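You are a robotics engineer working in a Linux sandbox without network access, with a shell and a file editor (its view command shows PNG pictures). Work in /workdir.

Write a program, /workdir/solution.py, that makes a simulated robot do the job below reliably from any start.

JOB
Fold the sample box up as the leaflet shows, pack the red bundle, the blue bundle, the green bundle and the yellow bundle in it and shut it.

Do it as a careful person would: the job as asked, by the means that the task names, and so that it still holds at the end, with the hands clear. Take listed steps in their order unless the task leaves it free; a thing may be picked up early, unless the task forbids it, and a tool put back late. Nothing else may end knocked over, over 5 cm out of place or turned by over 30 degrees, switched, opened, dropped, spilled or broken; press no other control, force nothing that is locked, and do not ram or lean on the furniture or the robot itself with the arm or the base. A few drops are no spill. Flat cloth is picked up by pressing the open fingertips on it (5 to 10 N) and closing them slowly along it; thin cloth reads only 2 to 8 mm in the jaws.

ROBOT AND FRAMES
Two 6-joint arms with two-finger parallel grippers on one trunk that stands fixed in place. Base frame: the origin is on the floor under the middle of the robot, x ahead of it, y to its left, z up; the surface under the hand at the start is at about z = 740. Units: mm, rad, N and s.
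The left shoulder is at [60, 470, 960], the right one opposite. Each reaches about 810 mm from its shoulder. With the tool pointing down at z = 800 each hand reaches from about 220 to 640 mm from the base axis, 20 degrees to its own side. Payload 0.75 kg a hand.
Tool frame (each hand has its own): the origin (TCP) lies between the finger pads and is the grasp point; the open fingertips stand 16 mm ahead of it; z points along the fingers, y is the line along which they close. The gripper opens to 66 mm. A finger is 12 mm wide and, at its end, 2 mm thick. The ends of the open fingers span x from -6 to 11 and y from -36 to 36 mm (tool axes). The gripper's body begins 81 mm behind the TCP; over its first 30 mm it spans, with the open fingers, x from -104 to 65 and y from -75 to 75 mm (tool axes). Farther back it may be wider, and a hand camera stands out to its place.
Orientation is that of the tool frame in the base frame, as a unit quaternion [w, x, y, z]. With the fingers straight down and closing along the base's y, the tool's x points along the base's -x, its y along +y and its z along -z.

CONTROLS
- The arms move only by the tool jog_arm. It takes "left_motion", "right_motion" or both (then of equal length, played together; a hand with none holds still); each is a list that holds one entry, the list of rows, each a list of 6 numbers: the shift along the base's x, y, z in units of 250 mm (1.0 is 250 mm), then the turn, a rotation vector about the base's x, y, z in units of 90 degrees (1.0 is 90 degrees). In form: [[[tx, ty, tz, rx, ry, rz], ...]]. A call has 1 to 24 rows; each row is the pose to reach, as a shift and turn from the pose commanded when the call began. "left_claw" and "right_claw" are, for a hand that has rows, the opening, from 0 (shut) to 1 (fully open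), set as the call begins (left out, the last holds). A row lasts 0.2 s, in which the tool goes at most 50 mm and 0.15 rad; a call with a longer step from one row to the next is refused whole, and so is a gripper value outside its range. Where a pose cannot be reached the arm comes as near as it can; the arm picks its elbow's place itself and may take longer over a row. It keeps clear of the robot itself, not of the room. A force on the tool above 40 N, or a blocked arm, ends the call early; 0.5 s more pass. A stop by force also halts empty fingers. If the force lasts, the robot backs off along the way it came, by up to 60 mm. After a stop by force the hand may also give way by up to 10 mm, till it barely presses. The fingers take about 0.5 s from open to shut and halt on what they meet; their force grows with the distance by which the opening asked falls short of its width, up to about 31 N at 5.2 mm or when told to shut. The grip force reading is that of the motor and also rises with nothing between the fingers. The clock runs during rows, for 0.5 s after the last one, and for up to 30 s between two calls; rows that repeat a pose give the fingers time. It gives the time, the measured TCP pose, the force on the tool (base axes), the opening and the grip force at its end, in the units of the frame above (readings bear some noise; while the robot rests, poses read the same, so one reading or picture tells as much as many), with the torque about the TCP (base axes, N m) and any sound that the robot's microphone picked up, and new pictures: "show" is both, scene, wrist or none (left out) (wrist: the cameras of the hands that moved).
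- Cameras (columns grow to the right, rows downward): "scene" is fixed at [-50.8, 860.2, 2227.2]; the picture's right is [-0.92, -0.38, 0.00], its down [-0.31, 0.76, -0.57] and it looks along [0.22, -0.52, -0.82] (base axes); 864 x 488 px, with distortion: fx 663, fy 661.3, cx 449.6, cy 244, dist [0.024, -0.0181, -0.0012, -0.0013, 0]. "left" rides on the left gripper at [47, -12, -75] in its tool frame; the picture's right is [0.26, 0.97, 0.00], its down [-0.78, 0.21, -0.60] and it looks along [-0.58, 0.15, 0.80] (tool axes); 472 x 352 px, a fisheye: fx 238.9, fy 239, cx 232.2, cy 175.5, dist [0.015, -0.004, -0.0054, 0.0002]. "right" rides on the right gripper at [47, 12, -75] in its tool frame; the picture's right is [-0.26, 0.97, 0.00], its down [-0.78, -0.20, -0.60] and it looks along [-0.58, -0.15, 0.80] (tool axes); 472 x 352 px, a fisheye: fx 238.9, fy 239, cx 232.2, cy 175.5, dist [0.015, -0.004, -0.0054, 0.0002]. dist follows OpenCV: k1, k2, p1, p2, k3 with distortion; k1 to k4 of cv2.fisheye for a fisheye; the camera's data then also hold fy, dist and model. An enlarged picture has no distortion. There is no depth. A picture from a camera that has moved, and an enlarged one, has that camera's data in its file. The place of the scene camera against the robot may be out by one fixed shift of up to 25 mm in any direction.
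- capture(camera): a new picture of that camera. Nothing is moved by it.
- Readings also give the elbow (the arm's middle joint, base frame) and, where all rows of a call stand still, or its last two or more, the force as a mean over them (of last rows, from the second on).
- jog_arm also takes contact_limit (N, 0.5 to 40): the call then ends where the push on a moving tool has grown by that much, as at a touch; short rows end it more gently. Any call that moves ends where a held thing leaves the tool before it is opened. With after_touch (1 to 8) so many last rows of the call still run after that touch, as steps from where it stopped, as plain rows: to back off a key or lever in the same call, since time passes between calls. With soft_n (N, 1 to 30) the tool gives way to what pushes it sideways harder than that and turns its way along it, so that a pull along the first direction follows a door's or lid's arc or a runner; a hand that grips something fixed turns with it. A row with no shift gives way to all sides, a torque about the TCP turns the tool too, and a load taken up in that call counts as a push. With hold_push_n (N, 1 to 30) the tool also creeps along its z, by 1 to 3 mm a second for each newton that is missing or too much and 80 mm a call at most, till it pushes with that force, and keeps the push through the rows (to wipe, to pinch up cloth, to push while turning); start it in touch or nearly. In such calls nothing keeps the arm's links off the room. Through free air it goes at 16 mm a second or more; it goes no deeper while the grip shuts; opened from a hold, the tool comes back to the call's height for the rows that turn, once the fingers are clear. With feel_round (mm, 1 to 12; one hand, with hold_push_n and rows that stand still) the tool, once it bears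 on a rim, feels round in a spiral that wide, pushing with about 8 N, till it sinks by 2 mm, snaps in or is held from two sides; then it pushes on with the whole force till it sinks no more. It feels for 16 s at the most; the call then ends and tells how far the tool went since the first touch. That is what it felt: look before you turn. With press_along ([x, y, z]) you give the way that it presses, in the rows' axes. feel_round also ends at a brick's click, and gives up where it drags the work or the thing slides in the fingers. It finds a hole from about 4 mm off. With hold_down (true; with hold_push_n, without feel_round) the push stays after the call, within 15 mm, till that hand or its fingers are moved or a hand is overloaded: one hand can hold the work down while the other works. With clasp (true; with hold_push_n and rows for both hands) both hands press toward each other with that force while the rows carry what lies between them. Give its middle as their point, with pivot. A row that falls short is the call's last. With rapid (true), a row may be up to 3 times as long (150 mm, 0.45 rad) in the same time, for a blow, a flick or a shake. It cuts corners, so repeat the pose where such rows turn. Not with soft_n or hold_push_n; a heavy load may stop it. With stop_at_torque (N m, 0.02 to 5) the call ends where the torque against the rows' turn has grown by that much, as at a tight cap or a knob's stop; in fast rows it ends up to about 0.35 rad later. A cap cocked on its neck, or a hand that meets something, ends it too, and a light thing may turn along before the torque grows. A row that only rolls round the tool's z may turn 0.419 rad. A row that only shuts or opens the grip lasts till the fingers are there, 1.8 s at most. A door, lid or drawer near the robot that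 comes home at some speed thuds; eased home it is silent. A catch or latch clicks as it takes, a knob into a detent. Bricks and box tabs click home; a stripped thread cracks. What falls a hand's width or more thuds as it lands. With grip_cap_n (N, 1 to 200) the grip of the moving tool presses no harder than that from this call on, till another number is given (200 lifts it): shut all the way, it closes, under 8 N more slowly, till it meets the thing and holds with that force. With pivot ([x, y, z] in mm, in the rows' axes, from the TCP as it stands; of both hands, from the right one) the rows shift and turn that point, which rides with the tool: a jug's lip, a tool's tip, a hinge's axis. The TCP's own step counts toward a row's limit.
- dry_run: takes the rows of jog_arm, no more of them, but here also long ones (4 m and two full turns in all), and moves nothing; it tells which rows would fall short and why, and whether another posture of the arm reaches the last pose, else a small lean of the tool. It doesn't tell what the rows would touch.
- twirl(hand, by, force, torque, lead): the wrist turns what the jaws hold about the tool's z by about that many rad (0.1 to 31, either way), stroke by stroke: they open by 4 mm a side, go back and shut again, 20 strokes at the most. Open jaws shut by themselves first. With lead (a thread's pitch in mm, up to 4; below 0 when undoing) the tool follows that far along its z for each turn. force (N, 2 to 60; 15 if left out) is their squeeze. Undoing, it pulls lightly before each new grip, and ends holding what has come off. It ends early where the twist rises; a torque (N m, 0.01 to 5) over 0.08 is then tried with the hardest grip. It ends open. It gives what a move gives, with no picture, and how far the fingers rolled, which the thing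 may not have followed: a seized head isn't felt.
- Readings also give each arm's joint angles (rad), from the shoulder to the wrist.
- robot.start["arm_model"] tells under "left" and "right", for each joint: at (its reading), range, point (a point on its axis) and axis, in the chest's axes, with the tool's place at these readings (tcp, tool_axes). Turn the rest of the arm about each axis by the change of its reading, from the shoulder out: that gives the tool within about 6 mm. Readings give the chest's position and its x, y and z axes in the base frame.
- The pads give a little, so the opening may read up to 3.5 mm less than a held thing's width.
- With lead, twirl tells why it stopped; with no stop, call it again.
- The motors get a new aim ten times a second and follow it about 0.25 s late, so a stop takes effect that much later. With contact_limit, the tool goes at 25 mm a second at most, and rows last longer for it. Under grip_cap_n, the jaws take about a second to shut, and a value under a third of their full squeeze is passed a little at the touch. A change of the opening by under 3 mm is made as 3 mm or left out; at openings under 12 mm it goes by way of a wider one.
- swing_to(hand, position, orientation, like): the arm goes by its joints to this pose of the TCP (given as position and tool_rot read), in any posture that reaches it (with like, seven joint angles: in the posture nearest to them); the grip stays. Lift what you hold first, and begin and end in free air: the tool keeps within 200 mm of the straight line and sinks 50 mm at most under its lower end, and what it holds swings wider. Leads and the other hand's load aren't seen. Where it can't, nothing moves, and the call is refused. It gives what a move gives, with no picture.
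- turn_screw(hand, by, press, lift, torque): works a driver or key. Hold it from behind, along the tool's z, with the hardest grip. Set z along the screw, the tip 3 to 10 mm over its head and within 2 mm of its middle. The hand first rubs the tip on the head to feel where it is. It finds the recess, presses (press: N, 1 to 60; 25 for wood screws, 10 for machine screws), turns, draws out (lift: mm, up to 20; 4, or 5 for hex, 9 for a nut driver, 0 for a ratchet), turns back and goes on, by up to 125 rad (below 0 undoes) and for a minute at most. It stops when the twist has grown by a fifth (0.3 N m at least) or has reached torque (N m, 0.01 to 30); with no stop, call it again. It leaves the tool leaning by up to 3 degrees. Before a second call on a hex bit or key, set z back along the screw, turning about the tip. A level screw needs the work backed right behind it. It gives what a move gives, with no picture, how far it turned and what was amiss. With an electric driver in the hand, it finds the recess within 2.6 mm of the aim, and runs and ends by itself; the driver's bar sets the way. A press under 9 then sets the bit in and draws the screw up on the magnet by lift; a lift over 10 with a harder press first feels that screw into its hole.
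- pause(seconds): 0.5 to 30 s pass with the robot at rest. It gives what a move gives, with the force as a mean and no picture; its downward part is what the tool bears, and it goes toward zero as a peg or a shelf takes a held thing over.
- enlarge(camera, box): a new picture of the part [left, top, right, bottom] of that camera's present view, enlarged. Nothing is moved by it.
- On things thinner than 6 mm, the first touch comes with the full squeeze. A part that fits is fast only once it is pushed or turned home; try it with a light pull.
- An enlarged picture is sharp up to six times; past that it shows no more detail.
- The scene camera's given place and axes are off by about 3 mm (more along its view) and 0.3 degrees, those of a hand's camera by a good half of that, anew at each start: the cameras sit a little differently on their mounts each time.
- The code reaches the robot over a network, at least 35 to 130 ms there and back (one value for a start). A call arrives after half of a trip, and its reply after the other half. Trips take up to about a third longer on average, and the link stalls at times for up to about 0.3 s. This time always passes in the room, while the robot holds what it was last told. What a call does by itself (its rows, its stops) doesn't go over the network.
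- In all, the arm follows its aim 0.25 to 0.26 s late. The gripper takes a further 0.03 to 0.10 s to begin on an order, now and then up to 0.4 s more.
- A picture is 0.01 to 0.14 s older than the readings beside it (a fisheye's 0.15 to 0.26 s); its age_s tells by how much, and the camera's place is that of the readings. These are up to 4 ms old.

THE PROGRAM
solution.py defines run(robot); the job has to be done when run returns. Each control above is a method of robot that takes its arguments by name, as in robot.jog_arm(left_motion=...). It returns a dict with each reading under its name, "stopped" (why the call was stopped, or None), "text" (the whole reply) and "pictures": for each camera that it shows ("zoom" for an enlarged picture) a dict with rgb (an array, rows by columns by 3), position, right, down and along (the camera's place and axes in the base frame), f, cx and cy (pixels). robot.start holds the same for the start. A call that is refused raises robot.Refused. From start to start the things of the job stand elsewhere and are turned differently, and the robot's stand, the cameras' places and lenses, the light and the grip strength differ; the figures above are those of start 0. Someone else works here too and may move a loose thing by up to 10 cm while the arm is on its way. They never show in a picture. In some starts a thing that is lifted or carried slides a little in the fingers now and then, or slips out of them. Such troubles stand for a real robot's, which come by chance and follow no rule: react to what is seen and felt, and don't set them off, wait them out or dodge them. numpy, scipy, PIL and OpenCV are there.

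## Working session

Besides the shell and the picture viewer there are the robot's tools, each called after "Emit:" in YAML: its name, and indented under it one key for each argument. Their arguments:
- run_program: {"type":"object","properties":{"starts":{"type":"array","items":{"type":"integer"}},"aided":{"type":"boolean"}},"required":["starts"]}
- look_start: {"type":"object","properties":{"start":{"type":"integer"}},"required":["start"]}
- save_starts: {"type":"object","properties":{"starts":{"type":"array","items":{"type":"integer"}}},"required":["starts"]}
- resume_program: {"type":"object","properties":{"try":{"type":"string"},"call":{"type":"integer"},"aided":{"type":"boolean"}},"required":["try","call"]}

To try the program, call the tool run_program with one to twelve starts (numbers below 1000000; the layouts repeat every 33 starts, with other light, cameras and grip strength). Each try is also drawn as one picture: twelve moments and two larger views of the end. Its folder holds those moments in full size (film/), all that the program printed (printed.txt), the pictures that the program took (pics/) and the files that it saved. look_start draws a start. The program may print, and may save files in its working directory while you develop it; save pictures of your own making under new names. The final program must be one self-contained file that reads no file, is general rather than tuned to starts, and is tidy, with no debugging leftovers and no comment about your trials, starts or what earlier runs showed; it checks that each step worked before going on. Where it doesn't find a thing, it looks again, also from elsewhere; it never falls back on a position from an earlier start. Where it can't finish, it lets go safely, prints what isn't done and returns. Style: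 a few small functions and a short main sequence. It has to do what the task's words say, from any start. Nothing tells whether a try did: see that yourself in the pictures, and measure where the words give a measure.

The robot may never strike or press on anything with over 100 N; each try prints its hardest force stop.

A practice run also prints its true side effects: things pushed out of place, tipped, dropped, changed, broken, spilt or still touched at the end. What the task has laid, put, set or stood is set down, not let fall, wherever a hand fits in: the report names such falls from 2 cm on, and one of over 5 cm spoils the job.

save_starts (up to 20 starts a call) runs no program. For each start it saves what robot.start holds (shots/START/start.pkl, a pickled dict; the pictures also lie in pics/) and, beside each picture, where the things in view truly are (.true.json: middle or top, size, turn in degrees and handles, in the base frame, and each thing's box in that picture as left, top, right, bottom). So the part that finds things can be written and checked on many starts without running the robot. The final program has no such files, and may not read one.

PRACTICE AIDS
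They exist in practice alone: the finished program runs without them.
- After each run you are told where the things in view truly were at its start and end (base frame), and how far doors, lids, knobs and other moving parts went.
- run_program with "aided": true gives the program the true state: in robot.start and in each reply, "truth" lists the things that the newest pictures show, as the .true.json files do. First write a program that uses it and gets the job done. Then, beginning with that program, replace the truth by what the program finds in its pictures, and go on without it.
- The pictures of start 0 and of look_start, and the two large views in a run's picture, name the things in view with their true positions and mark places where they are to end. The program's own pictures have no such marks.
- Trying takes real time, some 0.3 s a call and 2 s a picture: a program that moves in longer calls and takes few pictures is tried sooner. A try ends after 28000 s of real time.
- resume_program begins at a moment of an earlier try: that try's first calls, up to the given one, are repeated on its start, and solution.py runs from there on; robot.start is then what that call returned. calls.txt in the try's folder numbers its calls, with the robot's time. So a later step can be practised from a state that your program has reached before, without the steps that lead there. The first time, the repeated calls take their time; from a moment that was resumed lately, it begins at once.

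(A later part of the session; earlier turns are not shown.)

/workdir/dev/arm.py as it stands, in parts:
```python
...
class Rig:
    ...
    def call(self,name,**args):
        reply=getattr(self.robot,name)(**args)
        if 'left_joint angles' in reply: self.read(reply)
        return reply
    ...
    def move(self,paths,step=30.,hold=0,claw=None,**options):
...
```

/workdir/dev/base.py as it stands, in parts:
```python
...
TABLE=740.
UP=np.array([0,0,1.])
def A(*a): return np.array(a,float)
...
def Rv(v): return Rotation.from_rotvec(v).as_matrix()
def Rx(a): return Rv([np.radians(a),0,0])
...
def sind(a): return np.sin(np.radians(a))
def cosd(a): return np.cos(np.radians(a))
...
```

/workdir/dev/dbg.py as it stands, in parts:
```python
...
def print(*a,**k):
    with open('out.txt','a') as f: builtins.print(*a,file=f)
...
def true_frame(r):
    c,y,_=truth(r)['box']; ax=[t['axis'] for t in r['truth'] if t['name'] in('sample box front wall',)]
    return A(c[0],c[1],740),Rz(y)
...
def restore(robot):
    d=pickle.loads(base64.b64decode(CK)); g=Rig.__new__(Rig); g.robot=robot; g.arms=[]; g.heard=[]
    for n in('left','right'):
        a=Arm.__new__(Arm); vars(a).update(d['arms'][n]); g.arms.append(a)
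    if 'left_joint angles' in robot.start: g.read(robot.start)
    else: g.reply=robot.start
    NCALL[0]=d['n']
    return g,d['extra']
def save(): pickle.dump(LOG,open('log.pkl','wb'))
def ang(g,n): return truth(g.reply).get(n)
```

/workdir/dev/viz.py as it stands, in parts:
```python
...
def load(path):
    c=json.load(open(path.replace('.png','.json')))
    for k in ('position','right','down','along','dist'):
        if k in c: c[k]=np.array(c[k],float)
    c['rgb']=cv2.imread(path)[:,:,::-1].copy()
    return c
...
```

```bash
cd /workdir; ls; ls dev; ls runs; wc -l dev/*.py; cat dev/base.py dev/model.py
```

```text
__pycache__
dev
pics
runs
shots
solution.py
start0
arm.py
base.py
cal0.py
dbg.py
e1.py
e2.py
e3.py
e4.py
e5.py
e6.py
fit0.py
kin.py
lib0.py
mk.sh
mkr.sh
model.py
pr.sh
viz.py
003_start1
004_start13
005_start13
006_start0
007_start0
007_start13
008_start0
008_start13
009_start0
010_start0
011_start0
012_start0
013_start0
   90 dev/arm.py
   14 dev/base.py
   27 dev/cal0.py
   46 dev/dbg.py
   18 dev/e1.py
   27 dev/e2.py
   19 dev/e3.py
   15 dev/e4.py
   15 dev/e5.py
   27 dev/e6.py
   38 dev/fit0.py
   24 dev/kin.py
   81 dev/lib0.py
   75 dev/model.py
   22 dev/viz.py
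  538 total
import numpy as np, cv2
from scipy.spatial.transform import Rotation
TABLE=740.
UP=np.array([0,0,1.])
def A(*a): return np.array(a,float)
def unit(v): return np.asarray(v,float)/np.linalg.norm(v)
def rv(R): return Rotation.from_matrix(R).as_rotvec()
def Rv(v): return Rotation.from_rotvec(v).as_matrix()
def Rx(a): return Rv([np.radians(a),0,0])
def Ry(a): return Rv([0,np.radians(a),0])
def Rz(a): return Rv([0,0,np.radians(a)])
def sind(a): return np.sin(np.radians(a))
def cosd(a): return np.cos(np.radians(a))
DOWN=np.diag([-1.,1,-1])
def mirrored(half): return half+[(-x,y) for x,y in half[::-1]]
def blank_panels():
    P={'base':(None,(0,0),(0,1),mirrored([(96.5,-91.6),(96.5,91.6)])),
       'FW':('base',(0,-91.6),(0,-1),mirrored([(98,-140.6),(98,-97),(96.5,-91.6)])),
       'WT':('FW',(0,-140.6),(0,-1),mirrored([(94,-147.5),(94,-140.6)])),
       'IW':('WT',(0,-147.5),(0,-1),mirrored([(36,-194.3),(37,-196),(70,-196),(71,-194.3),(91,-194.3),(94,-147.5)])),
       'BW':('base',(0,91.6),(0,1),mirrored([(96.5,91.6),(96.5,140.6)])),
       'LD':('BW',(0,140.6),(0,1),mirrored([(92.6,140.6),(92.6,313.6)])),
       'FL':('LD',(0,313.6),(0,1),mirrored([(87.3,313.6),(75.7,354.3)]))}
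    for n,s in(('R',1),('L',-1)):
        side=lambda pts:[(s*x,y) for x,y in pts][::s]
        P[n+'S']=('base',(s*96.5,0),(s,0),side([(96.5,-88.8),(145.8,-88.8),(145.8,88.8),(96.5,88.8)]))
        P[n+'F']=(n+'S',(s*122,-88.1),(0,-1),side([(99.7,-148.3),(133.8,-148.3),(143.6,-128.5),(143.6,-88.8),(99.7,-88.8)]))
        P[n+'B']=(n+'S',(s*122,88.1),(0,1),side([(99.7,88.8),(143.6,88.8),(143.6,125),(133.8,144.7),(99.7,144.7)]))
        P[n+'W']=('LD',(s*92.1,227),(s,0),side([(92.6,147.4),(101,149),(109,154),(117,163),(124,175),(133,192),(133,291),(92.6,307.3)]))
    return P
PANELS=blank_panels(); NAMES=list(PANELS); HINGES=NAMES[1:]
SLOTS=[[(s*x,y) for x,y in [(35,-87.4),(35,-82.8),(71.5,-82.8),(71.5,-87.4)]][::s] for s in(1,-1)]
def panel_frames(ang):
    F={'base':(np.eye(3),np.array([0,0,1.5]))}
    for n in HINGES:
        parent,pivot,out,_=PANELS[n]; R,t=F[parent]; c=np.array([*pivot,0.])
        Q=Rv(np.cross([*out,0],UP)*np.radians(ang.get(n,0)))
        F[n]=(R@Q,t+R@(c-Q@c))
    return F
def inside(poly,xy):
    a=np.array(poly,float); b=np.roll(a,-1,0); x,y=xy[:,:1],xy[:,1:2]
    cross=((a[:,1]>y)!=(b[:,1]>y))&(x<(b[:,0]-a[:,0])*(y-a[:,1])/(b[:,1]-a[:,1]+1e-12)+a[:,0])
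    return cross.sum(1)%2==1
def edge_samples(step=5):
    S=[]
    for k,n in enumerate(NAMES):
        for poly in [PANELS[n][3]]+(SLOTS if n=='base' else []):
            for a,b in zip(poly,poly[1:]+poly[:1]):
                a,b=np.array(a,float),np.array(b,float); L=np.linalg.norm(b-a)
                if L<4.7: continue
                d=(b-a)/L; m=max(1,int(L/step))
                for u in (np.arange(m)+.5)/m:
                    p=a+(b-a)*u; o=np.array([d[1],-d[0]])
                    joined=any(inside(PANELS[j][3],(p+o*0.8)[None])[0] for j in NAMES if j!=n and(PANELS[j][0]==n or PANELS[n][0]==j))
                    if not joined: S.append((k,*p,*o))
    return np.array(S)
EDGES=edge_samples()
def carried(n): return [n]+[d for c in HINGES if PANELS[c][0]==n for d in carried(c)]
MOVES=np.array([[n in carried(h) for h in HINGES] for n in NAMES])
def lens(c,d):
    x,y,z=d[...,0],d[...,1],d[...,2]; m=c.get('model')
    if m=='fisheye':
        r=np.hypot(x,y); th=np.arctan2(r,z); k=c['dist']; t2=np.minimum(th*th,1.7)
        s=th*(1+t2*(k[0]+t2*(k[1]+t2*(k[2]+t2*k[3]))))/np.maximum(r,1e-9); u,v=x*s,y*s
    else:
        z=np.maximum(z,1e-3); u,v=x/z,y/z
        if m=='radial':
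            k1,k2,p1,p2,k3=c['dist']; r2=np.minimum(u*u+v*v,1.5); s=1+r2*(k1+r2*(k2+r2*k3))
            u,v=u*s+2*p1*u*v+p2*(r2+2*u*u), v*s+p1*(r2+2*v*v)+2*p2*u*v
    return np.stack([c['f']*u+c['cx'],c.get('fy',c['f'])*v+c['cy']],-1)
def cam_pose(c): return np.array(c['position'],float),Rotation.from_matrix(np.column_stack([c['right'],c['down'],c['along']])).as_matrix()
def outline(ang,eye):
    """visible silhouette samples: panel, point, outward normal, tangent, whether card lies behind"""
    F=panel_frames(ang); k=EDGES[:,0].astype(int)
    R=np.array([F[n][0] for n in NAMES])[k]; t=np.array([F[n][1] for n in NAMES])[k]
    P=np.einsum('nij,nj->ni',R[:,:,:2],EDGES[:,1:3])+t; O=np.einsum('nij,nj->ni',R[:,:,:2],EDGES[:,3:5]); N=R[:,:,2]
    v=eye-P; face=np.sign((v*N).sum(1)); cut=np.sign((v*O).sum(1))
    P=P-N*(1.5*face*cut)[:,None]; T=np.cross(N,O)
    v=eye-P; W=np.cross(T,v); W/=np.linalg.norm(W,axis=1)[:,None]
    W*=np.sign((W*(O*0.5-N*(0.5*face*cut)[:,None])).sum(1))[:,None]
    hidden=np.zeros(len(P),bool); backed=hidden.copy()
    for j,n in enumerate(NAMES):
        Rj,tj=F[n]; e=(eye-tj)@Rj
        for off in(0.7,2.5):
            Q=(P+W*off-tj)@Rj; s=(e[2]-1.5*np.sign(e[2]))/(e[2]-Q[:,2]+1e-9)
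            hit=inside(PANELS[n][3],e[:2]+(Q[:,:2]-e[:2])*s[:,None])&(s>0)&(k!=j)
            hidden|=hit&(s<1.004); backed|=hit
    m=~hidden
    return k[m],P[m],W[m],T[m],backed[m],F
```

```bash
cd /workdir; cat dev/arm.py dev/dbg.py dev/cal0.py dev/fit0.py; cat dev/mk.sh dev/mkr.sh dev/pr.sh
```

```text
JOINTS=[0,1,3,4,5,6]
TIP=16.
STIFF=A(60,200,175,60,60,15)
FRICTION=A(4,11.5,9,3,2.7,5)/1000
SAG=A(0,36,31,70,70,0)/1e6
class Arm:
    def __init__(self,name,start):
        m=start['arm_model'][name]; chest=A(0,0,start['chest position'][2])
        self.name=name; self.q0=A(*m['at'])[JOINTS]; self.limits=A(*m['range'])[JOINTS]
        self.points=A(*m['point'])[JOINTS]+chest; self.axes=[unit(m['axis'][j]) for j in JOINTS]
        self.R0=Rotation.from_matrix(A(*m['tool_axes']).T).as_matrix(); self.p0=A(*m['tcp'])+chest+self.R0[:,2]*TIP
        self.cal=np.zeros(12); self.slip=np.zeros(6); self.force=np.zeros(3); self.trim=np.zeros(6)
        self.q=self.goal=self.sent=self.q0.copy()
    def chain(self,q):
        R,t,points,axes=np.eye(3),np.zeros(3),[],[]
        for a,p,d in zip(self.axes,self.points,q-self.q0):
            points.append(R@p+t); axes.append(R@a)
            K=A([0,-a[2],a[1]],[a[2],0,-a[0]],[-a[1],a[0],0]); Q=np.eye(3)+np.sin(d)*K+(1-np.cos(d))*K@K
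            t=t+R@(p-Q@p); R=R@Q
        p=R@self.p0+t; axes=np.array(axes)
        return p,R@self.R0,np.vstack([np.cross(axes,p-np.array(points)).T,axes.T])
    def pose(self,q=None):
        p,R,_=self.chain((self.q if q is None else q)+self.cal[:6])
        return p+self.cal[6:9],R
    def solve(self,p,R,q):
        W=A(1,1,1,100,100,100); q=q+self.cal[:6]
        for _ in range(60):
            pp,RR,J=self.chain(q); e=np.r_[p-self.cal[6:9]-pp,rv(R@RR.T)]*W
            if np.linalg.norm(e)<0.05: break
            J=J*W[:,None]; d=np.linalg.solve(J.T@J+np.eye(6)*10,J.T@e)
            q=np.clip(q+d*min(1,0.3/np.abs(d).max()),self.limits[:,0]+self.cal[:6]+A(.1,.1,.25,.1,.1,.05),self.limits[:,1]+self.cal[:6]-.05)
        return q-self.cal[:6],np.linalg.norm(e)
    def command(self,q,force):
        self.slip=np.clip(self.slip+(q-self.goal)/0.002,-1,1); self.goal=q; self.force=force
        p,R,J=self.chain(q); lever=J[2]+np.cross(J[3:].T,-130*R[:,2])[:,2]
        return q+SAG*lever+FRICTION*self.slip+J[:3].T@force/1000/STIFF+self.trim
    def tcp(self,q):
        p,R,_=self.chain(q); return p-R[:,2]*TIP,R
    def camera(self,pic,q):
        p,R,_=self.chain(q); pt,Rt=self.pose(q); E=Rt@R.T; c,C=cam_pose(pic)
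        return pt+E@(c-p)+Rt@self.cal[9:],E@C
class Rig:
    def __init__(self,robot):
        self.robot=robot; self.arms=[Arm(n,robot.start) for n in('left','right')]; self.read(robot.start); self.heard=[]
    def read(self,reply):
        self.reply=reply
        for a in self.arms: a.q=A(*reply[a.name+'_joint angles'])[JOINTS]
    def call(self,name,**args):
        reply=getattr(self.robot,name)(**args)
        if 'left_joint angles' in reply: self.read(reply)
        return reply
    def swing(self,arm,p,R):
        q=arm.solve(p,R,arm.q)[0]; arm.goal=arm.q; arm.sent=arm.command(q,np.zeros(3)); p,R=arm.tcp(arm.sent)
        x,y,z,w=Rotation.from_matrix(R).as_quat()
        self.call('swing_to',hand=arm.name,position=p.tolist(),orientation=[w,x,y,z],like=np.insert(arm.sent,2,0).tolist())
    def move(self,paths,step=30.,hold=0,claw=None,**options):
        paths={a:(p if isinstance(p,list) else [p]) for a,p in paths.items()}
        joints={a:[] for a in paths}
        for i in range(max(map(len,paths.values()))):
            legs={a:(*a.pose(a.goal),a.force,*(*path[min(i,len(path)-1)],np.zeros(3))[:3]) for a,path in paths.items()}
            n=int(max(max(np.linalg.norm(p1-p0)/step,np.linalg.norm(rv(R1@R0.T))/0.09,np.linalg.norm(f1-f0)/5) for p0,R0,f0,p1,R1,f1 in legs.values()))+1
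            for a,(p0,R0,f0,p1,R1,f1) in legs.items():
                for u in np.arange(1,n+1)/n:
                    q,miss=a.solve(p0+(p1-p0)*u,Rv(rv(R1@R0.T)*u)@R0,a.goal)
                    if miss>2 and u==1: print('   MISS',a.name,round(miss,1),p1)
                    joints[a].append(a.command(q,f0+(f1-f0)*u))
        return self.play({a:q+q[-1:]*hold for a,q in joints.items()},claw or {},**options)
    def play(self,joints,claw,**options):
        last={a:a.sent for a in joints}; fine={a:[] for a in joints}
        for row in zip(*joints.values()):
            ends=[(a.tcp(last[a]),a.tcp(q)) for a,q in zip(joints,row)]
            n=int(max(max(np.linalg.norm(p1-p0)/47,np.linalg.norm(rv(R1@R0.T))/0.14) for (p0,R0),(p1,R1) in ends))+1
            for a,q in zip(joints,row): fine[a]+=list(np.linspace(last[a],q,n+1)[1:]); last[a]=q
        joints=fine
        for first in range(0,len(next(iter(joints.values()))),24):
            args=dict(options)
            for a,qs in joints.items():
                p0,R0=a.tcp(a.sent); qs=qs[first:first+24]; a.sent=qs[-1]
                args[a.name+'_motion']=[[[*((p-p0)/250).tolist(),*(rv(R@R0.T)/(np.pi/2)).tolist()] for p,R in map(a.tcp,qs)]]
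                if a in claw: args[a.name+'_claw']=float(np.clip(claw[a]/66,0,1))
            reply=self.call('jog_arm',**args)
            short=[v for k,v in reply.items() if 'out of reach' in k]
            if reply['stopped'] or short:
                print('   STOP',reply['stopped'],short)
                for a in joints: a.goal=a.q; a.force=np.zeros(3); a.slip*=0; a.sent=a.command(a.q,a.force)
                return False
        return True
    def snap(self,arm):
        pic=self.call('capture',camera=arm.name)['pictures'][arm.name]
        return pic,arm.q.copy()
import builtins, pickle, base64, time
np.set_printoptions(precision=1, suppress=True, linewidth=200)
def print(*a,**k):
    with open('out.txt','a') as f: builtins.print(*a,file=f)
SHORT={'right side':'RS','left side':'LS','right front ear':'RF','left front ear':'LF','right back ear':'RB','left back ear':'LB','front wall':'FW','wall top':'WT','inner wall':'IW','back wall':'BW','lid':'LD','right lid wing':'RW','left lid wing':'LW','lid flap':'FL'}
def truth(r):
    T={}
    for t in r.get('truth',[]):
        if t['name']=='sample box': T['box']=(t['centre'],t['yaw'],t['tilt'])
        n=t['name'][11:]
        if n in SHORT: T[SHORT[n]]=t['now']
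    return T
def tt(r): return ' '.join(f'{k}={v:.0f}' if k!='box' else '%.0f,%.0f,%.0f y%.0f t%.0f'%(*v[0],v[1],v[2]) for k,v in sorted(truth(r).items()) if k=='box' or abs(v)>0.6)
def true_frame(r):
    c,y,_=truth(r)['box']; ax=[t['axis'] for t in r['truth'] if t['name'] in('sample box front wall',)]
    return A(c[0],c[1],740),Rz(y)
NCALL=[0]; LOG=[]; VERB=[1]; FRAME=[None]
_call=Rig.call
def _c(self,name,**k):
    r=_call(self,name,**k); NCALL[0]+=1
    LOG.append((name,{a:b for a,b in r.items() if a not in('pictures','text')},{a.name:(a.sent.copy(),a.goal.copy(),a.force.copy()) for a in self.arms}))
    snd=[l for l in r.get('text','').split('\n') if 'sound' in l or 'heard' in l or 'click' in l or 'thud' in l]
    if snd: print('   SOUND',snd)
    if VERB[0] and name=='jog_arm':
        s=''
        for a in self.arms:
            if a.name+'_motion' in k:
                p=a.pose()[0]; e=p-a.pose(a.goal)[0]; F=A(*r[a.name+'_contact_force'])
                if FRAME[0] is not None: o,B=FRAME[0]; p=(p-o)@B; e=e@B; F=F@B
                s+='%s %.1f,%.1f,%.1f e %.1f,%.1f,%.1f F %.0f,%.0f,%.0f w%.0f  '%(a.name[0],*p,*e,*F,r[a.name+'_gripper_width'])
        print(NCALL[0],s,'|',tt(r))
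    return r
Rig.call=_c
def state(g): return {a.name:{k:getattr(a,k) for k in vars(a)} for a in g.arms}
def checkpoint(g,tag,**extra):
    pickle.dump(dict(arms=state(g),n=NCALL[0],extra=extra),open(f'ck_{tag}.pkl','wb')); print('CHECKPOINT',tag,'call',NCALL[0])
def restore(robot):
    d=pickle.loads(base64.b64decode(CK)); g=Rig.__new__(Rig); g.robot=robot; g.arms=[]; g.heard=[]
    for n in('left','right'):
        a=Arm.__new__(Arm); vars(a).update(d['arms'][n]); g.arms.append(a)
    if 'left_joint angles' in robot.start: g.read(robot.start)
    else: g.reply=robot.start
    NCALL[0]=d['n']
    return g,d['extra']
def save(): pickle.dump(LOG,open('log.pkl','wb'))
def ang(g,n): return truth(g.reply).get(n)
def solve_cal(g,views,box):
    sig=A(*[.012,.012,.015,.025,.025,.06],3,3,3,1.5,1.5,1.5)
    def res(x):
        out=[]; o,B=A(x[24],x[25],TABLE),Rv(UP*x[26])
        for i,a in enumerate(g.arms): a.cal=x[12*i:12*i+12]; out.append(a.cal/sig)
        for a,pic,q,p,R,W in views:
            c,C=a.camera(pic,q); out.append(W@np.r_[(c-o)@B-p,rv(B.T@C@R.T)])
        return np.concatenate(out)
    x=np.r_[g.arms[0].cal,g.arms[1].cal,box]
    for it in range(2):
        r=res(x); J=np.array([(res(x+e*1e-4)-r)/1e-4 for e in np.eye(27)]).T
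        x=x-np.linalg.lstsq(J,r,rcond=None)[0]
    r=res(x); return x[24:],np.sqrt((r[24:].reshape(-1,6)**2).mean(1))
def calibrate(g,box):
    views=[]
    L,R=g.arms
    for i,(x,y,z,yaw,tx,ty) in enumerate([(400,130,920,90,0,0),(330,130,840,60,10,-15),(480,130,830,100,20,10),(420,150,820,80,-15,0),(330,140,830,20,0,10),(460,170,850,130,10,-10),(380,120,800,90,25,0)]):
        g.move({a:(A(x,s*y-40,z),Rx(-s*tx)@Ry(ty)@Rz(-s*yaw)@DOWN) for a,s in((L,1),(R,-1))},hold=1)
        for a in g.arms:
            pic,q=g.snap(a); o,B=A(*box[:2],TABLE),Rv(UP*box[2]); c,C=a.camera(pic,q)
            r=fit_flat(pic,(c-o)@B,B.T@C)
            if r is None or r[2]<60: print('bad view'); continue
            W=np.linalg.cholesky(np.linalg.inv(r[4]+np.diag(A(.4,.4,.4,.002,.002,.002)**2))).T
            views.append((a,pic,q,r[0],r[1],W))
        box,rms=solve_cal(g,views,box)
    print('cal',box[:2],np.degrees(box[2]),rms,[np.r_[a.cal[:6]*1000,a.cal[6:]] for a in g.arms])
    return box
def channels(c):
    if 'hue' not in c:
        L=np.log(cv2.GaussianBlur(c['rgb'].astype(np.float32),(0,0),0.7)+8)
        c['hue']=L[...,0]-L[...,1]; c['lum']=L.mean(2); c['sat']=L[...,1]-L[...,2]
    return c
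def sample(im,uv): return cv2.remap(im,uv[...,0].astype(np.float32),uv[...,1].astype(np.float32),cv2.INTER_LINEAR,borderMode=cv2.BORDER_REPLICATE)
def fit_flat(c,p,R,dbg=False):
    channels(c); h,w=c['hue'].shape; p0,R0=p.copy(),R.copy()
    for reach in(30,30,20,14,10,7,5,3,3):
        k,P,W,T,backed,F=outline({},p)
        uv=lens(c,(P-p)@R); m=(uv>3).all(1)&(uv<[w-4,h-4]).all(1)&~backed
        P,W,T,uv=P[m],W[m],T[m],uv[m]
        if len(P)<10: return None
        G=np.stack([(lens(c,(P+e*.1-p)@R)-uv)*10 for e in np.eye(3)],-1)
        t=np.einsum('nij,nj->ni',G,T); n=np.c_[t[:,1],-t[:,0]]/np.linalg.norm(t,axis=1)[:,None]
        n*=np.sign((n*np.einsum('nij,nj->ni',G,W)).sum(1))[:,None]
        s=np.arange(-reach-2,reach+2.1,0.5); Q=uv[:,None]+n[:,None]*s[None,:,None]
        H=sample(c['hue'],Q); S=sample(c['sat'],Q)
        g=H[:,:-8]-H[:,8:]; g1=(H[:,3:-5]-H[:,5:-3])
        ok=(H[:,:-8]>0.06)&(H[:,8:]<-0.08)
        sc=np.where(ok,g1,0)*np.exp(-(s[4:-4]/reach)**2); i=sc.argmax(1); r=np.arange(len(i)); good=(sc[r,i]>0.015)&(i>0)&(i<sc.shape[1]-1)
        i=np.clip(i,1,sc.shape[1]-2); a,b,cc=g1[r,i-1],g1[r,i],g1[r,i+1]
        d=s[4:-4][i]+0.5*np.clip(0.5*(a-cc)/(a-2*b+cc-1e-9),-1,1)
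        gn=np.einsum('ni,nij->nj',n,G); J=np.c_[-gn,-np.cross(P-p,gn)][good]; d=d[good]
        if len(d)<10: return None
        prior=np.diag([1/20]*3+[1/0.08]*3)**2; x0=np.r_[p0-p,rv(R0@R.T)]; x=np.zeros(6); sg=max(reach/4,0.5)
        for it in range(5):
            wt=1/(1+((d-J@x)/(sg*(3 if it==0 else 1)))**2)**2/sg**2
            Hs=(J.T*wt)@J+prior; x=np.linalg.solve(Hs,(J.T*wt)@d+prior@x0)
        p=p+x[:3]; R=Rv(x[3:])@R
    e=d-J@x
    return p,R,(np.abs(e)<1).sum(),np.median(np.abs(e)),np.linalg.inv(Hs)
def draw(c,p,R,ang={},S=2):
    im=cv2.resize(c['rgb'],None,fx=S,fy=S,interpolation=cv2.INTER_CUBIC)
    k,P,W,T,b,F=outline(ang,p)
    for (u,v),bb in zip(lens(c,(P-p)@R),b):
        if abs(u)<5000 and abs(v)<5000: cv2.circle(im,(int((u+.5)*S),int((v+.5)*S)),1,(0,0,255) if bb else (255,0,0),-1)
    return im
#!/bin/bash
cd /workdir/dev; cat "$@" > ../solution.py; python3 -m py_compile ../solution.py
#!/bin/bash
# usage: mkr.sh checkpointfile files...
cd /workdir/dev; ck=$1; shift; cat "$@" > ../solution.py
python3 -c "
import base64;print('CK=%r'%base64.b64encode(open('$ck','rb').read()))" >> ../solution.py; python3 -m py_compile ../solution.py
#!/bin/bash
d=$(ls -d /workdir/runs/* | tail -${1:-1} | head -1); echo $d; cut -c1-${2:-260} $d/out.txt
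```

```bash
cd /workdir; cat dev/e5.py dev/e6.py; ls runs/013_start0 runs/013_start0/pics runs/013_start0/film; cat runs/013_start0/out.txt | cut -c1-200 | head -60
```

```text
def run(robot):
    g=Rig(robot); L,R=g.arms
    o,B=true_frame(robot.start)
    g.swing(L,A(350,200,1000),DOWN); g.swing(R,A(350,-200,1000),DOWN)
    box=calibrate(g,A(o[0],o[1],rv(B)[2]))
    g.move({L:(A(400,150,900),Rz(-90)@DOWN),R:(A(400,-200,900),Rz(90)@DOWN)},claw={L:0,R:0})
    checkpoint(g,'cal',box=box)
    Rr=Rx(-15)@Rz(-90)@DOWN
    g.move({L:[(A(510,230,900),Rr),(A(510,230,760),Rr)]})
    for z in (746,743,741,740,739,738,736): g.move({L:(A(510,230,z),Rr)},step=5)
    p=A(510,230,740)
    for f in [(0,0,-10),(0,0,-20),(8,0,-20),(-8,0,-20),(0,8,-20),(0,-8,-20),(8,-8,-20),(-8,8,-20),(8,8,-20),(-8,-8,-20),(0,0,-28),(0,0,-10),(0,0,0)]:
        print(f); g.move({L:(p,Rr,A(*f))},hold=2)
    g.move({L:(A(510,230,800),Rr)})
    save()
FRONT=np.array([[0,-1,0],[-1,0,0],[0,0,-1.]]).T
BACK=np.array([[0,1,0],[1,0,0],[0,0,-1.]]).T
def run(robot):
    g,X=restore(robot); L,R=g.arms; box=X['box']
    o,B=A(*box[:2],TABLE),Rv(UP*box[2]); FRAME[0]=(o,B)
    def at(p,Rb,off=0,f=(0,0,0)): return (o+B@(A(*p)-Rb[:,1]*off),B@Rb,B@A(*f))
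    RH=Rx(-20)@BACK
    g.move({L:at((151,-40,100),FRONT,-33),R:at((40,50,100),RH)},claw={L:66,R:0})
    g.move({R:[at((40,50,15),RH),at((40,50,5),RH),at((40,50,5),RH,0,(0,0,-8)),at((-10,50,5),RH,0,(-2,0,-8)),at((-10,50,5),RH,0,(0,0,-14))]},step=10)
    g.call('capture',camera='right')
    for t,N in((8,5),(25,3),(25,6),(35,5)):
        if t!=8: g.call('capture',camera='left')
        o,B=true_frame(g.reply); o=o+A(3.9,0.4,0); FRAME[0]=(o,B)
        LH=Ry(t)@FRONT; z=2*sind(t)-0.3; print('TRIAL',t,N)
        g.move({L:[at((152,-40,30),LH,-33),at((152,-40,10),LH,-33)]})
        g.move({L:[at((152,-40,z),LH,-33),at((145,-40,z),LH,-33),at((145,-40,z),LH,-33,(-N,0,0))]},step=5)
        if t==25 and N==3: g.call('enlarge',camera='left',box=[70,60,230,180])
        VERB[0]=0
        for dz in np.arange(2,20,1.5):
            g.move({L:at((145,-40,z+dz),LH,-33,(-N,0,0))})
            p,Q=L.pose(); p=(p-33*Q[:,1]-o)@B
            print(dz,p,ang(g,'RS'),truth(g.reply)['box'][2])
            if p[0]<139 : break
        VERB[0]=1
        g.move({L:at((150,-40,40),LH,-33)}); print('left at',ang(g,'RS'))
        if ang(g,'RS')>5: break
    save()
runs/013_start0:
calls.txt
film
film.png
log.pkl
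out.txt
pics
printed.txt
solution.py

runs/013_start0/film:
00_28s.png
01_37s.png
02_37s.png
03_42s.png
04_48s.png
05_48s.png
06_53s.png
07_53s.png
08_58s.png
09_64s.png
10_64s.png
11_65s.png

runs/013_start0/pics:
034_right.json
034_right.png
043_left.json
043_left.png
047_zoom.json
047_zoom.png
053_left.json
053_left.png
059_left.json
059_left.png
25 l 118.1,-39.3,99.8 e 0.1,0.7,-0.2 F 5,-11,0 w66  r 40.2,49.6,99.1 e 0.2,-0.4,-0.9 F 7,7,3 w0   | 393,-12,741 y-179 t0
26 r 0.7,42.0,5.7 e 10.7,-8.0,0.7 F 2,-3,22 w0   | 429,-2,741 y-179 t0
TRIAL 8 5
28 l 119.9,-40.7,13.6 e 0.6,-0.7,-1.0 F -1,3,4 w66   | 429,-2,741 y-179 t0
29 l 108.8,-42.3,4.1 e -3.5,-2.3,-0.5 F 11,-9,3 w66   | 431,-3,741 y-180 t0
2.0 [139.7 -42.9  -0. ] 0.6 0
3.5 [139.3 -42.2   1.5] 1.2 0
5.0 [139.  -41.9   2.9] 2.5 0
6.5 [138.3 -42.8   3.4] 3.4 0
34 l 118.6,-40.9,41.3 e 1.3,-0.9,-3.3 F -6,10,-5 w66   | RS=1 433,-4,741 y180 t0
left at 1.1
TRIAL 25 3
36 l 122.7,-41.4,23.2 e 0.6,-1.4,-0.8 F -1,2,4 w66   | RS=1 433,-4,741 y180 t0
37 l 111.9,-41.5,14.3 e -3.2,-1.5,-0.2 F 9,-10,5 w66   | RS=1 434,-5,741 y179 t0
2.0 [141.4 -41.1   1.6] 1.6 0
3.5 [141.4 -41.5   1.6] 1.9 0
5.0 [141.2 -41.8   2.6] 3.2 0
6.5 [138.4 -42.2   6.5] 1.0 0
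43 l 121.3,-41.6,51.6 e 1.2,-1.6,-2.3 F -3,10,-5 w66   | RS=1 435,-5,741 y179 t0
left at 1.0
TRIAL 25 6
45 l 123.2,-40.7,23.8 e 1.1,-0.7,-0.2 F -0,2,4 w66   | RS=1 435,-5,741 y179 t0
46 l 108.6,-41.3,15.1 e -6.4,-1.2,0.6 F 10,-11,4 w66   | 439,-8,742 y177 t0
2.0 [137.  -44.4   1.3] 0.0 0
48 l 122.2,-41.0,51.2 e 2.1,-1.0,-2.8 F -4,10,-5 w66   | 440,-9,741 y177 t0
left at 0.0
TRIAL 35 5
50 l 125.4,-39.1,29.0 e 0.5,0.9,0.1 F -1,1,3 w66   | 440,-9,741 y177 t0
51 l 113.9,-41.9,19.6 e -4.0,-1.9,-0.2 F 8,-5,4 w66   | 442,-9,741 y176 t0
2.0 [141.1 -41.4   1.6] 0.7 0
3.5 [140.8 -41.4   2.6] 1.7 0
5.0 [140.9 -41.5   3. ] 2.8 0
6.5 [130.5 -44.6   9.6] 1.1 0
56 l 123.8,-41.4,56.8 e 0.9,-1.4,-2.1 F -4,10,-6 w66   | RS=1 442,-10,741 y176 t0
left at 1.1
```

View /workdir/start0/pics/000_scene.png

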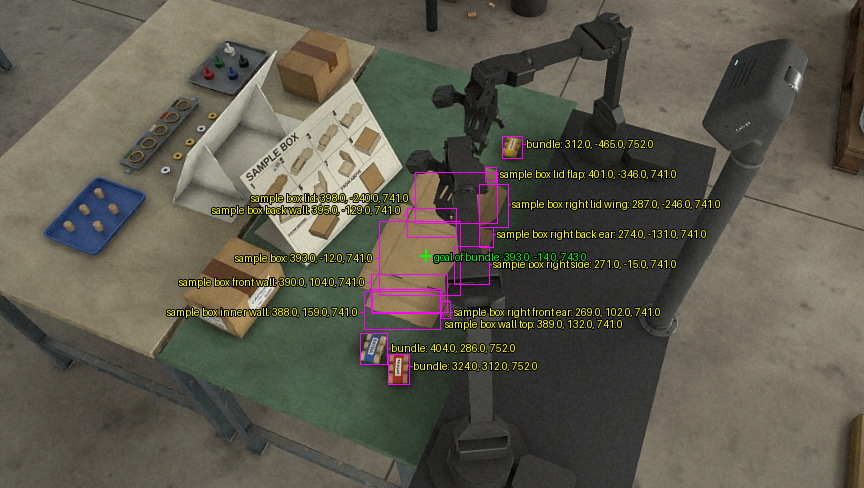

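View /workdir/runs/013_start0/pics/047_zoom.png

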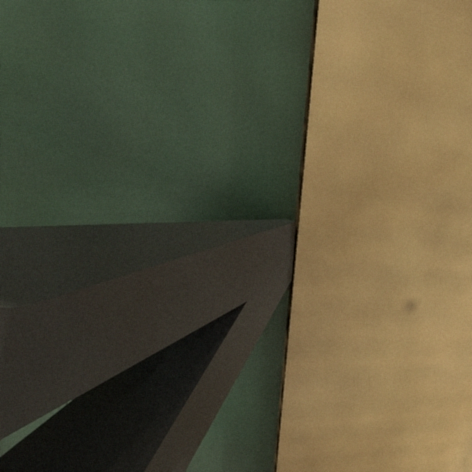

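```bash
cd /workdir; cat runs/013_start0/printed.txt | head -40; cat runs/013_start0/calls.txt | tail -30; python3 -c "
import json;d=json.load(open('shots/0/pics/000_scene.true.json'));print(json.dumps(d)[:6000])"
```

```text
27 36.7 s capture
28 38.1 s jog_arm
29 40.2 s jog_arm
30 41.0 s jog_arm
31 41.8 s jog_arm
32 42.6 s jog_arm
33 43.5 s jog_arm
34 44.5 s jog_arm
35 44.6 s capture
36 46.2 s jog_arm
37 47.8 s jog_arm
38 47.9 s enlarge
39 48.7 s jog_arm
40 49.5 s jog_arm
41 50.3 s jog_arm
42 51.1 s jog_arm
43 52.1 s jog_arm
44 52.3 s capture
45 53.3 s jog_arm
46 55.1 s jog_arm
47 55.9 s jog_arm
48 57.1 s jog_arm
49 57.2 s capture
50 58.4 s jog_arm
51 60.3 s jog_arm
52 61.1 s jog_arm
53 62.0 s jog_arm
54 62.8 s jog_arm
55 63.6 s jog_arm
56 64.7 s jog_arm
{"time_s": 0.0, "things": [{"name": "sample box", "centre": [393.0, -12.0, 741.0], "size": [193.0, 183.0, 3.0], "yaw": -179.0, "tilt": 0, "foot_top_z": [740.0, 743.0], "box": [379, 221, 460, 295]}, {"name": "bundle", "centre": [324.0, 312.0, 752.0], "size": [73.0, 45.0, 25.0], "yaw": -68.0, "tilt": 0, "foot_top_z": [740.0, 765.0], "box": [388, 354, 409, 384]}, {"name": "sample box inside", "top": [393.0, -14.0, 743.0], "size": [166.0, 146.0], "yaw": -179.0}, {"name": "bundle", "centre": [404.0, 286.0, 752.0], "size": [73.0, 45.0, 25.0], "yaw": 99.0, "tilt": 0, "foot_top_z": [740.0, 765.0], "box": [360, 333, 387, 364]}, {"name": "bundle", "centre": [435.0, -564.0, 752.0], "size": [73.0, 45.0, 25.0], "yaw": 33.0, "tilt": 0, "foot_top_z": [740.0, 765.0]}, {"name": "bundle", "centre": [312.0, -465.0, 752.0], "size": [73.0, 45.0, 25.0], "yaw": -85.0, "tilt": 0, "foot_top_z": [740.0, 765.0], "box": [502, 136, 522, 158]}, {"name": "sample box right side", "centre": [271.0, -15.0, 741.0], "moves": "turns", "axis": [-0.02, 1.0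, 0.0], "pivot": [296.0, -15.0, 741.0], "now": 0.0, "shut_open": [90.0, 0.0], "box": [454, 246, 489, 284]}, {"name": "sample box right front ear", "centre": [269.0, 102.0, 741.0], "handles": [[272.0, 125.0, 741.0]], "moves": "turns", "axis": [1.0, 0.02, 0.0], "pivot": [269.0, 73.0, 741.0], "now": -0.0, "shut_open": [90.0, 0.0], "box": [441, 301, 450, 318]}, {"name": "sample box right back ear", "centre": [274.0, -131.0, 741.0], "handles": [[279.0, -152.0, 741.0]], "moves": "turns", "axis": [-1.0, -0.02, 0.0], "pivot": [273.0, -104.0, 741.0], "now": 0.0, "shut_open": [90.0, 0.0], "box": [479, 227, 493, 247]}, {"name": "sample box right lid wing", "centre": [287.0, -246.0, 741.0], "handles": [[274.0, -257.0, 741.0]], "moves": "turns", "axis": [-0.02, 1.0, 0.0], "pivot": [306.0, -242.0, 741.0], "now": 0.0, "shut_open": [90.0, 0.0], "box": [479, 184, 508, 227]}, {"name": "sample box back wall", "centre": [395.0, -129.0, 741.0], "moves": "turns", "axis": [-1.0, -0.02, 0.0], "pivot": [395.0, -104.0, 741.0], "now": -0.0, "shut_open": [90.0, 0.0], "box": [407, 208, 456, 237]}, {"name": "sample box front wall", "centre": [390.0, 104.0, 741.0], "moves": "turns", "axis": [1.0, 0.02, 0.0], "pivot": [390.0, 79.0, 741.0], "now": -0.0, "shut_open": [90.0, 0.0], "box": [371, 274, 447, 312]}, {"name": "sample box lid", "centre": [398.0, -240.0, 741.0], "moves": "turns", "axis": [-1.0, -0.02, 0.0], "pivot": [396.0, -153.0, 741.0], "now": 0.0, "shut_open": [90.0, 0.0], "box": [415, 172, 497, 223]}, {"name": "sample box wall top", "centre": [389.0, 132.0, 741.0], "moves": "turns", "axis": [1.0, 0.02, 0.0], "pivot": [389.0, 128.0, 741.0], "now": -0.0, "shut_open": [90.0, 0.0], "box": [372, 289, 441, 313]}, {"name": "sample box inner wall", "centre": [388.0, 159.0, 741.0], "handles": [[388.0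, 175.0, 741.0]], "moves": "turns", "axis": [1.0, 0.02, 0.0], "pivot": [389.0, 135.0, 741.0], "now": 0.0, "shut_open": [90.0, 0.0], "box": [364, 291, 440, 329]}, {"name": "sample box lid flap", "centre": [401.0, -346.0, 741.0], "handles": [[401.0, -359.0, 741.0]], "moves": "turns", "axis": [-1.0, -0.02, 0.0], "pivot": [400.0, -326.0, 741.0], "now": 0.0, "shut_open": [90.0, 0.0], "box": [485, 167, 496, 181]}]}
```

```bash
cd /workdir/dev; cat > e7.py <<'E'
FRONT=np.array([[0,-1,0],[-1,0,0],[0,0,-1.]]).T
BACK=np.array([[0,1,0],[1,0,0],[0,0,-1.]]).T
def run(robot):
    g,X=restore(robot); L,R=g.arms; box=X['box']
    o,B=A(*box[:2],TABLE),Rv(UP*box[2]); FRAME[0]=(o,B)
    def at(p,Rb,off=0,f=(0,0,0)): return (o+B@(A(*p)-Rb[:,1]*off),B@Rb,B@A(*f))
    RH=Rx(-20)@BACK
    g.move({L:at((115,-156,100),Rx(15)@FRONT),R:at((40,50,100),RH)},claw={L:0,R:0})
    g.move({R:[at((40,50,15),RH),at((40,50,5),RH),at((40,50,5),RH,0,(0,0,-8)),at((-10,50,5),RH,0,(-2,0,-8)),at((-10,50,5),RH,0,(0,0,-14))]},step=10)
    g.call('capture',camera='right')
    def arc(th,r=60.2,d=0): return A(116,-88.1-r*cosd(th)-d*sind(th),1.5+r*sind(th)-d*cosd(th))
    for t,N,top in((20,2,20),(20,2,45),(20,2,90)):
        g.call('capture',camera='left')
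        o,B=true_frame(g.reply); o=o+A(3.9,0.4,0); FRAME[0]=(o,B)
        LH=Rx(t)@FRONT; print('TRIAL',t,N,top); a0=ang(g,'RF')
        z=2
        g.move({L:[at((116,-162,30),LH),at((116,-162,10),LH)]})
        if a0<6:
            g.move({L:[at((116,-162,z),LH),at((116,-154,z),LH),at((116,-154,z),LH,0,(0,N,0))]},step=5)
            for th in np.arange(2,top,3):
                g.move({L:at(arc(th,66,-.5),LH,0,(0,N,0))})
                if th>8 and ang(g,'RF')<3: break
            g.move({L:at(arc(th,80),LH)})
        else:
            g.move({L:[at((116,-162,z+1),LH),at((116,-150,z+1),LH)]},step=5)
            for th in np.arange(a0,top+1,10):
                g.move({L:at(arc(th,55,9),Rx(t)@FRONT)})
            g.move({L:at(arc(a0,90,9),LH)})
        print('left at',ang(g,'RF'))
        g.call('pause',seconds=5);print('later',ang(g,'RF'))
    g.call('capture',camera='left')
    save()
E
./mkr.sh ../runs/009_start0/ck_cal.pkl base.py model.py fit0.py arm.py dbg.py cal0.py e7.py
```

```text
(no output)
```

Emit:
resume_program:
  try: "009_start0"
  call: 24
  aided: true

```text
start 0: the program crashed; ended at 56 s after 19 calls; force stops 0; side effects: postbox is still touched; picture: runs/014_start0/film.png
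truly, at the start (base frame, mm): sample box middle [393.0, -12.0, 741.0], turned -179.0 degrees; bundle middle [324.0, 312.0, 752.0], turned -68.0 degrees; sample box inside top [393.0, -14.0, 743.0], turned -179.0 degrees; bundle middle [404.0, 286.0, 752.0], turned 99.0 degrees; bundle middle [435.0, -564.0, 752.0], turned 33.0 degrees; bundle middle [312.0, -465.0, 752.0], turned -85.0 degrees; sample box right side middle [271.0, -15.0, 741.0], turned to 0.0 degrees (shut 90.0, open 0.0); sample box right front ear middle [269.0, 102.0, 741.0], turned to -0.0 degrees (shut 90.0, open 0.0); sample box right back ear middle [274.0, -131.0, 741.0], turned to 0.0 degrees (shut 90.0, open 0.0); sample box right lid wing middle [287.0, -246.0, 741.0], turned to 0.0 degrees (shut 90.0, open 0.0); sample box back wall middle [395.0, -129.0, 741.0], turned to -0.0 degrees (shut 90.0, open 0.0); sample box front wall middle [390.0, 104.0, 741.0], turned to -0.0 degrees (shut 90.0, open 0.0); sample box lid middle [398.0, -240.0, 741.0], turned to 0.0 degrees (shut 90.0, open 0.0); sample box wall top middle [389.0, 132.0, 741.0], turned to -0.0 degrees (shut 90.0, open 0.0); sample box inner wall middle [388.0, 159.0, 741.0], turned to 0.0 degrees (shut 90.0, open 0.0); sample box lid flap middle [401.0, -346.0, 741.0], turned to 0.0 degrees (shut 90.0, open 0.0)
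truly, at the end (base frame, mm): sample box middle [432.0, -2.0, 741.0], turned -179.0 degrees; bundle middle [324.0, 312.0, 752.0], turned -68.0 degrees; sample box inside top [432.0, -4.0, 743.0], turned -179.0 degrees; bundle middle [404.0, 286.0, 752.0], turned 99.0 degrees; bundle middle [435.0, -564.0, 752.0], turned 33.0 degrees; bundle middle [312.0, -465.0, 752.0], turned -85.0 degrees; sample box back wall middle [435.0, -119.0, 742.0], turned to 0.0 degrees (shut 90.0, open 0.0); sample box right side middle [311.0, -5.0, 742.0], turned to 0.0 degrees (shut 90.0, open 0.0); sample box right back ear middle [314.0, -121.0, 742.0], turned to 0.1 degrees (shut 90.0, open 0.0); sample box wall top middle [429.0, 142.0, 742.0], turned to 0.0 degrees (shut 90.0, open 0.0); sample box inner wall middle [428.0, 169.0, 742.0], turned to 0.0 degrees (shut 90.0, open 0.0); sample box front wall middle [430.0, 114.0, 742.0], turned to 0.1 degrees (shut 90.0, open 0.0); sample box left side middle [554.0, 0.0, 742.0], turned to 0.1 degrees (shut 90.0, open 0.0); sample box left back ear middle [556.0, -115.0, 742.0], turned to 0.0 degrees (shut 90.0, open 0.0); sample box lid middle [438.0, -230.0, 742.0], turned to -0.0 degrees (shut 90.0, open 0.0); sample box right lid wing middle [327.0, -235.0, 742.0], turned to 0.0 degrees (shut 90.0, open 0.0)
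truly, parts that move: sample box right side turns from 90 (shut) to 0 (open) degrees: 0 at the start, 0 to 0 on the way, 0 at the end; sample box right front ear turns from 90 (shut) to 0 (open) degrees: -0 at the start, -0 to -0 on the way, 0 at the end; sample box right back ear turns from 90 (shut) to 0 (open) degrees: 0 at the start, 0 to 0.1 on the way, 0.1 at the end; sample box right lid wing turns from 90 (shut) to 0 (open) degrees: 0 at the start, 0 to 0 on the way, 0 at the end; sample box back wall turns from 90 (shut) to 0 (open) degrees: -0 at the start, -0 to -0 on the way, 0 at the end; sample box front wall turns from 90 (shut) to 0 (open) degrees: -0 at the start, -0 to 0.1 on the way, 0.1 at the end; sample box lid turns from 90 (shut) to 0 (open) degrees: 0 at the start, 0 to 0 on the way, -0 at the end; sample box wall top turns from 90 (shut) to 0 (open) degrees: -0 at the start, -0 to -0 on the way, 0 at the end
Traceback (most recent call last):
  File "solution.py", line 312, in run
    if th>8 and ang(g,'RF')<3: break
                ^^^^^^^^^^^^^
TypeError: '<' not supported between instances of 'NoneType' and 'int'
```

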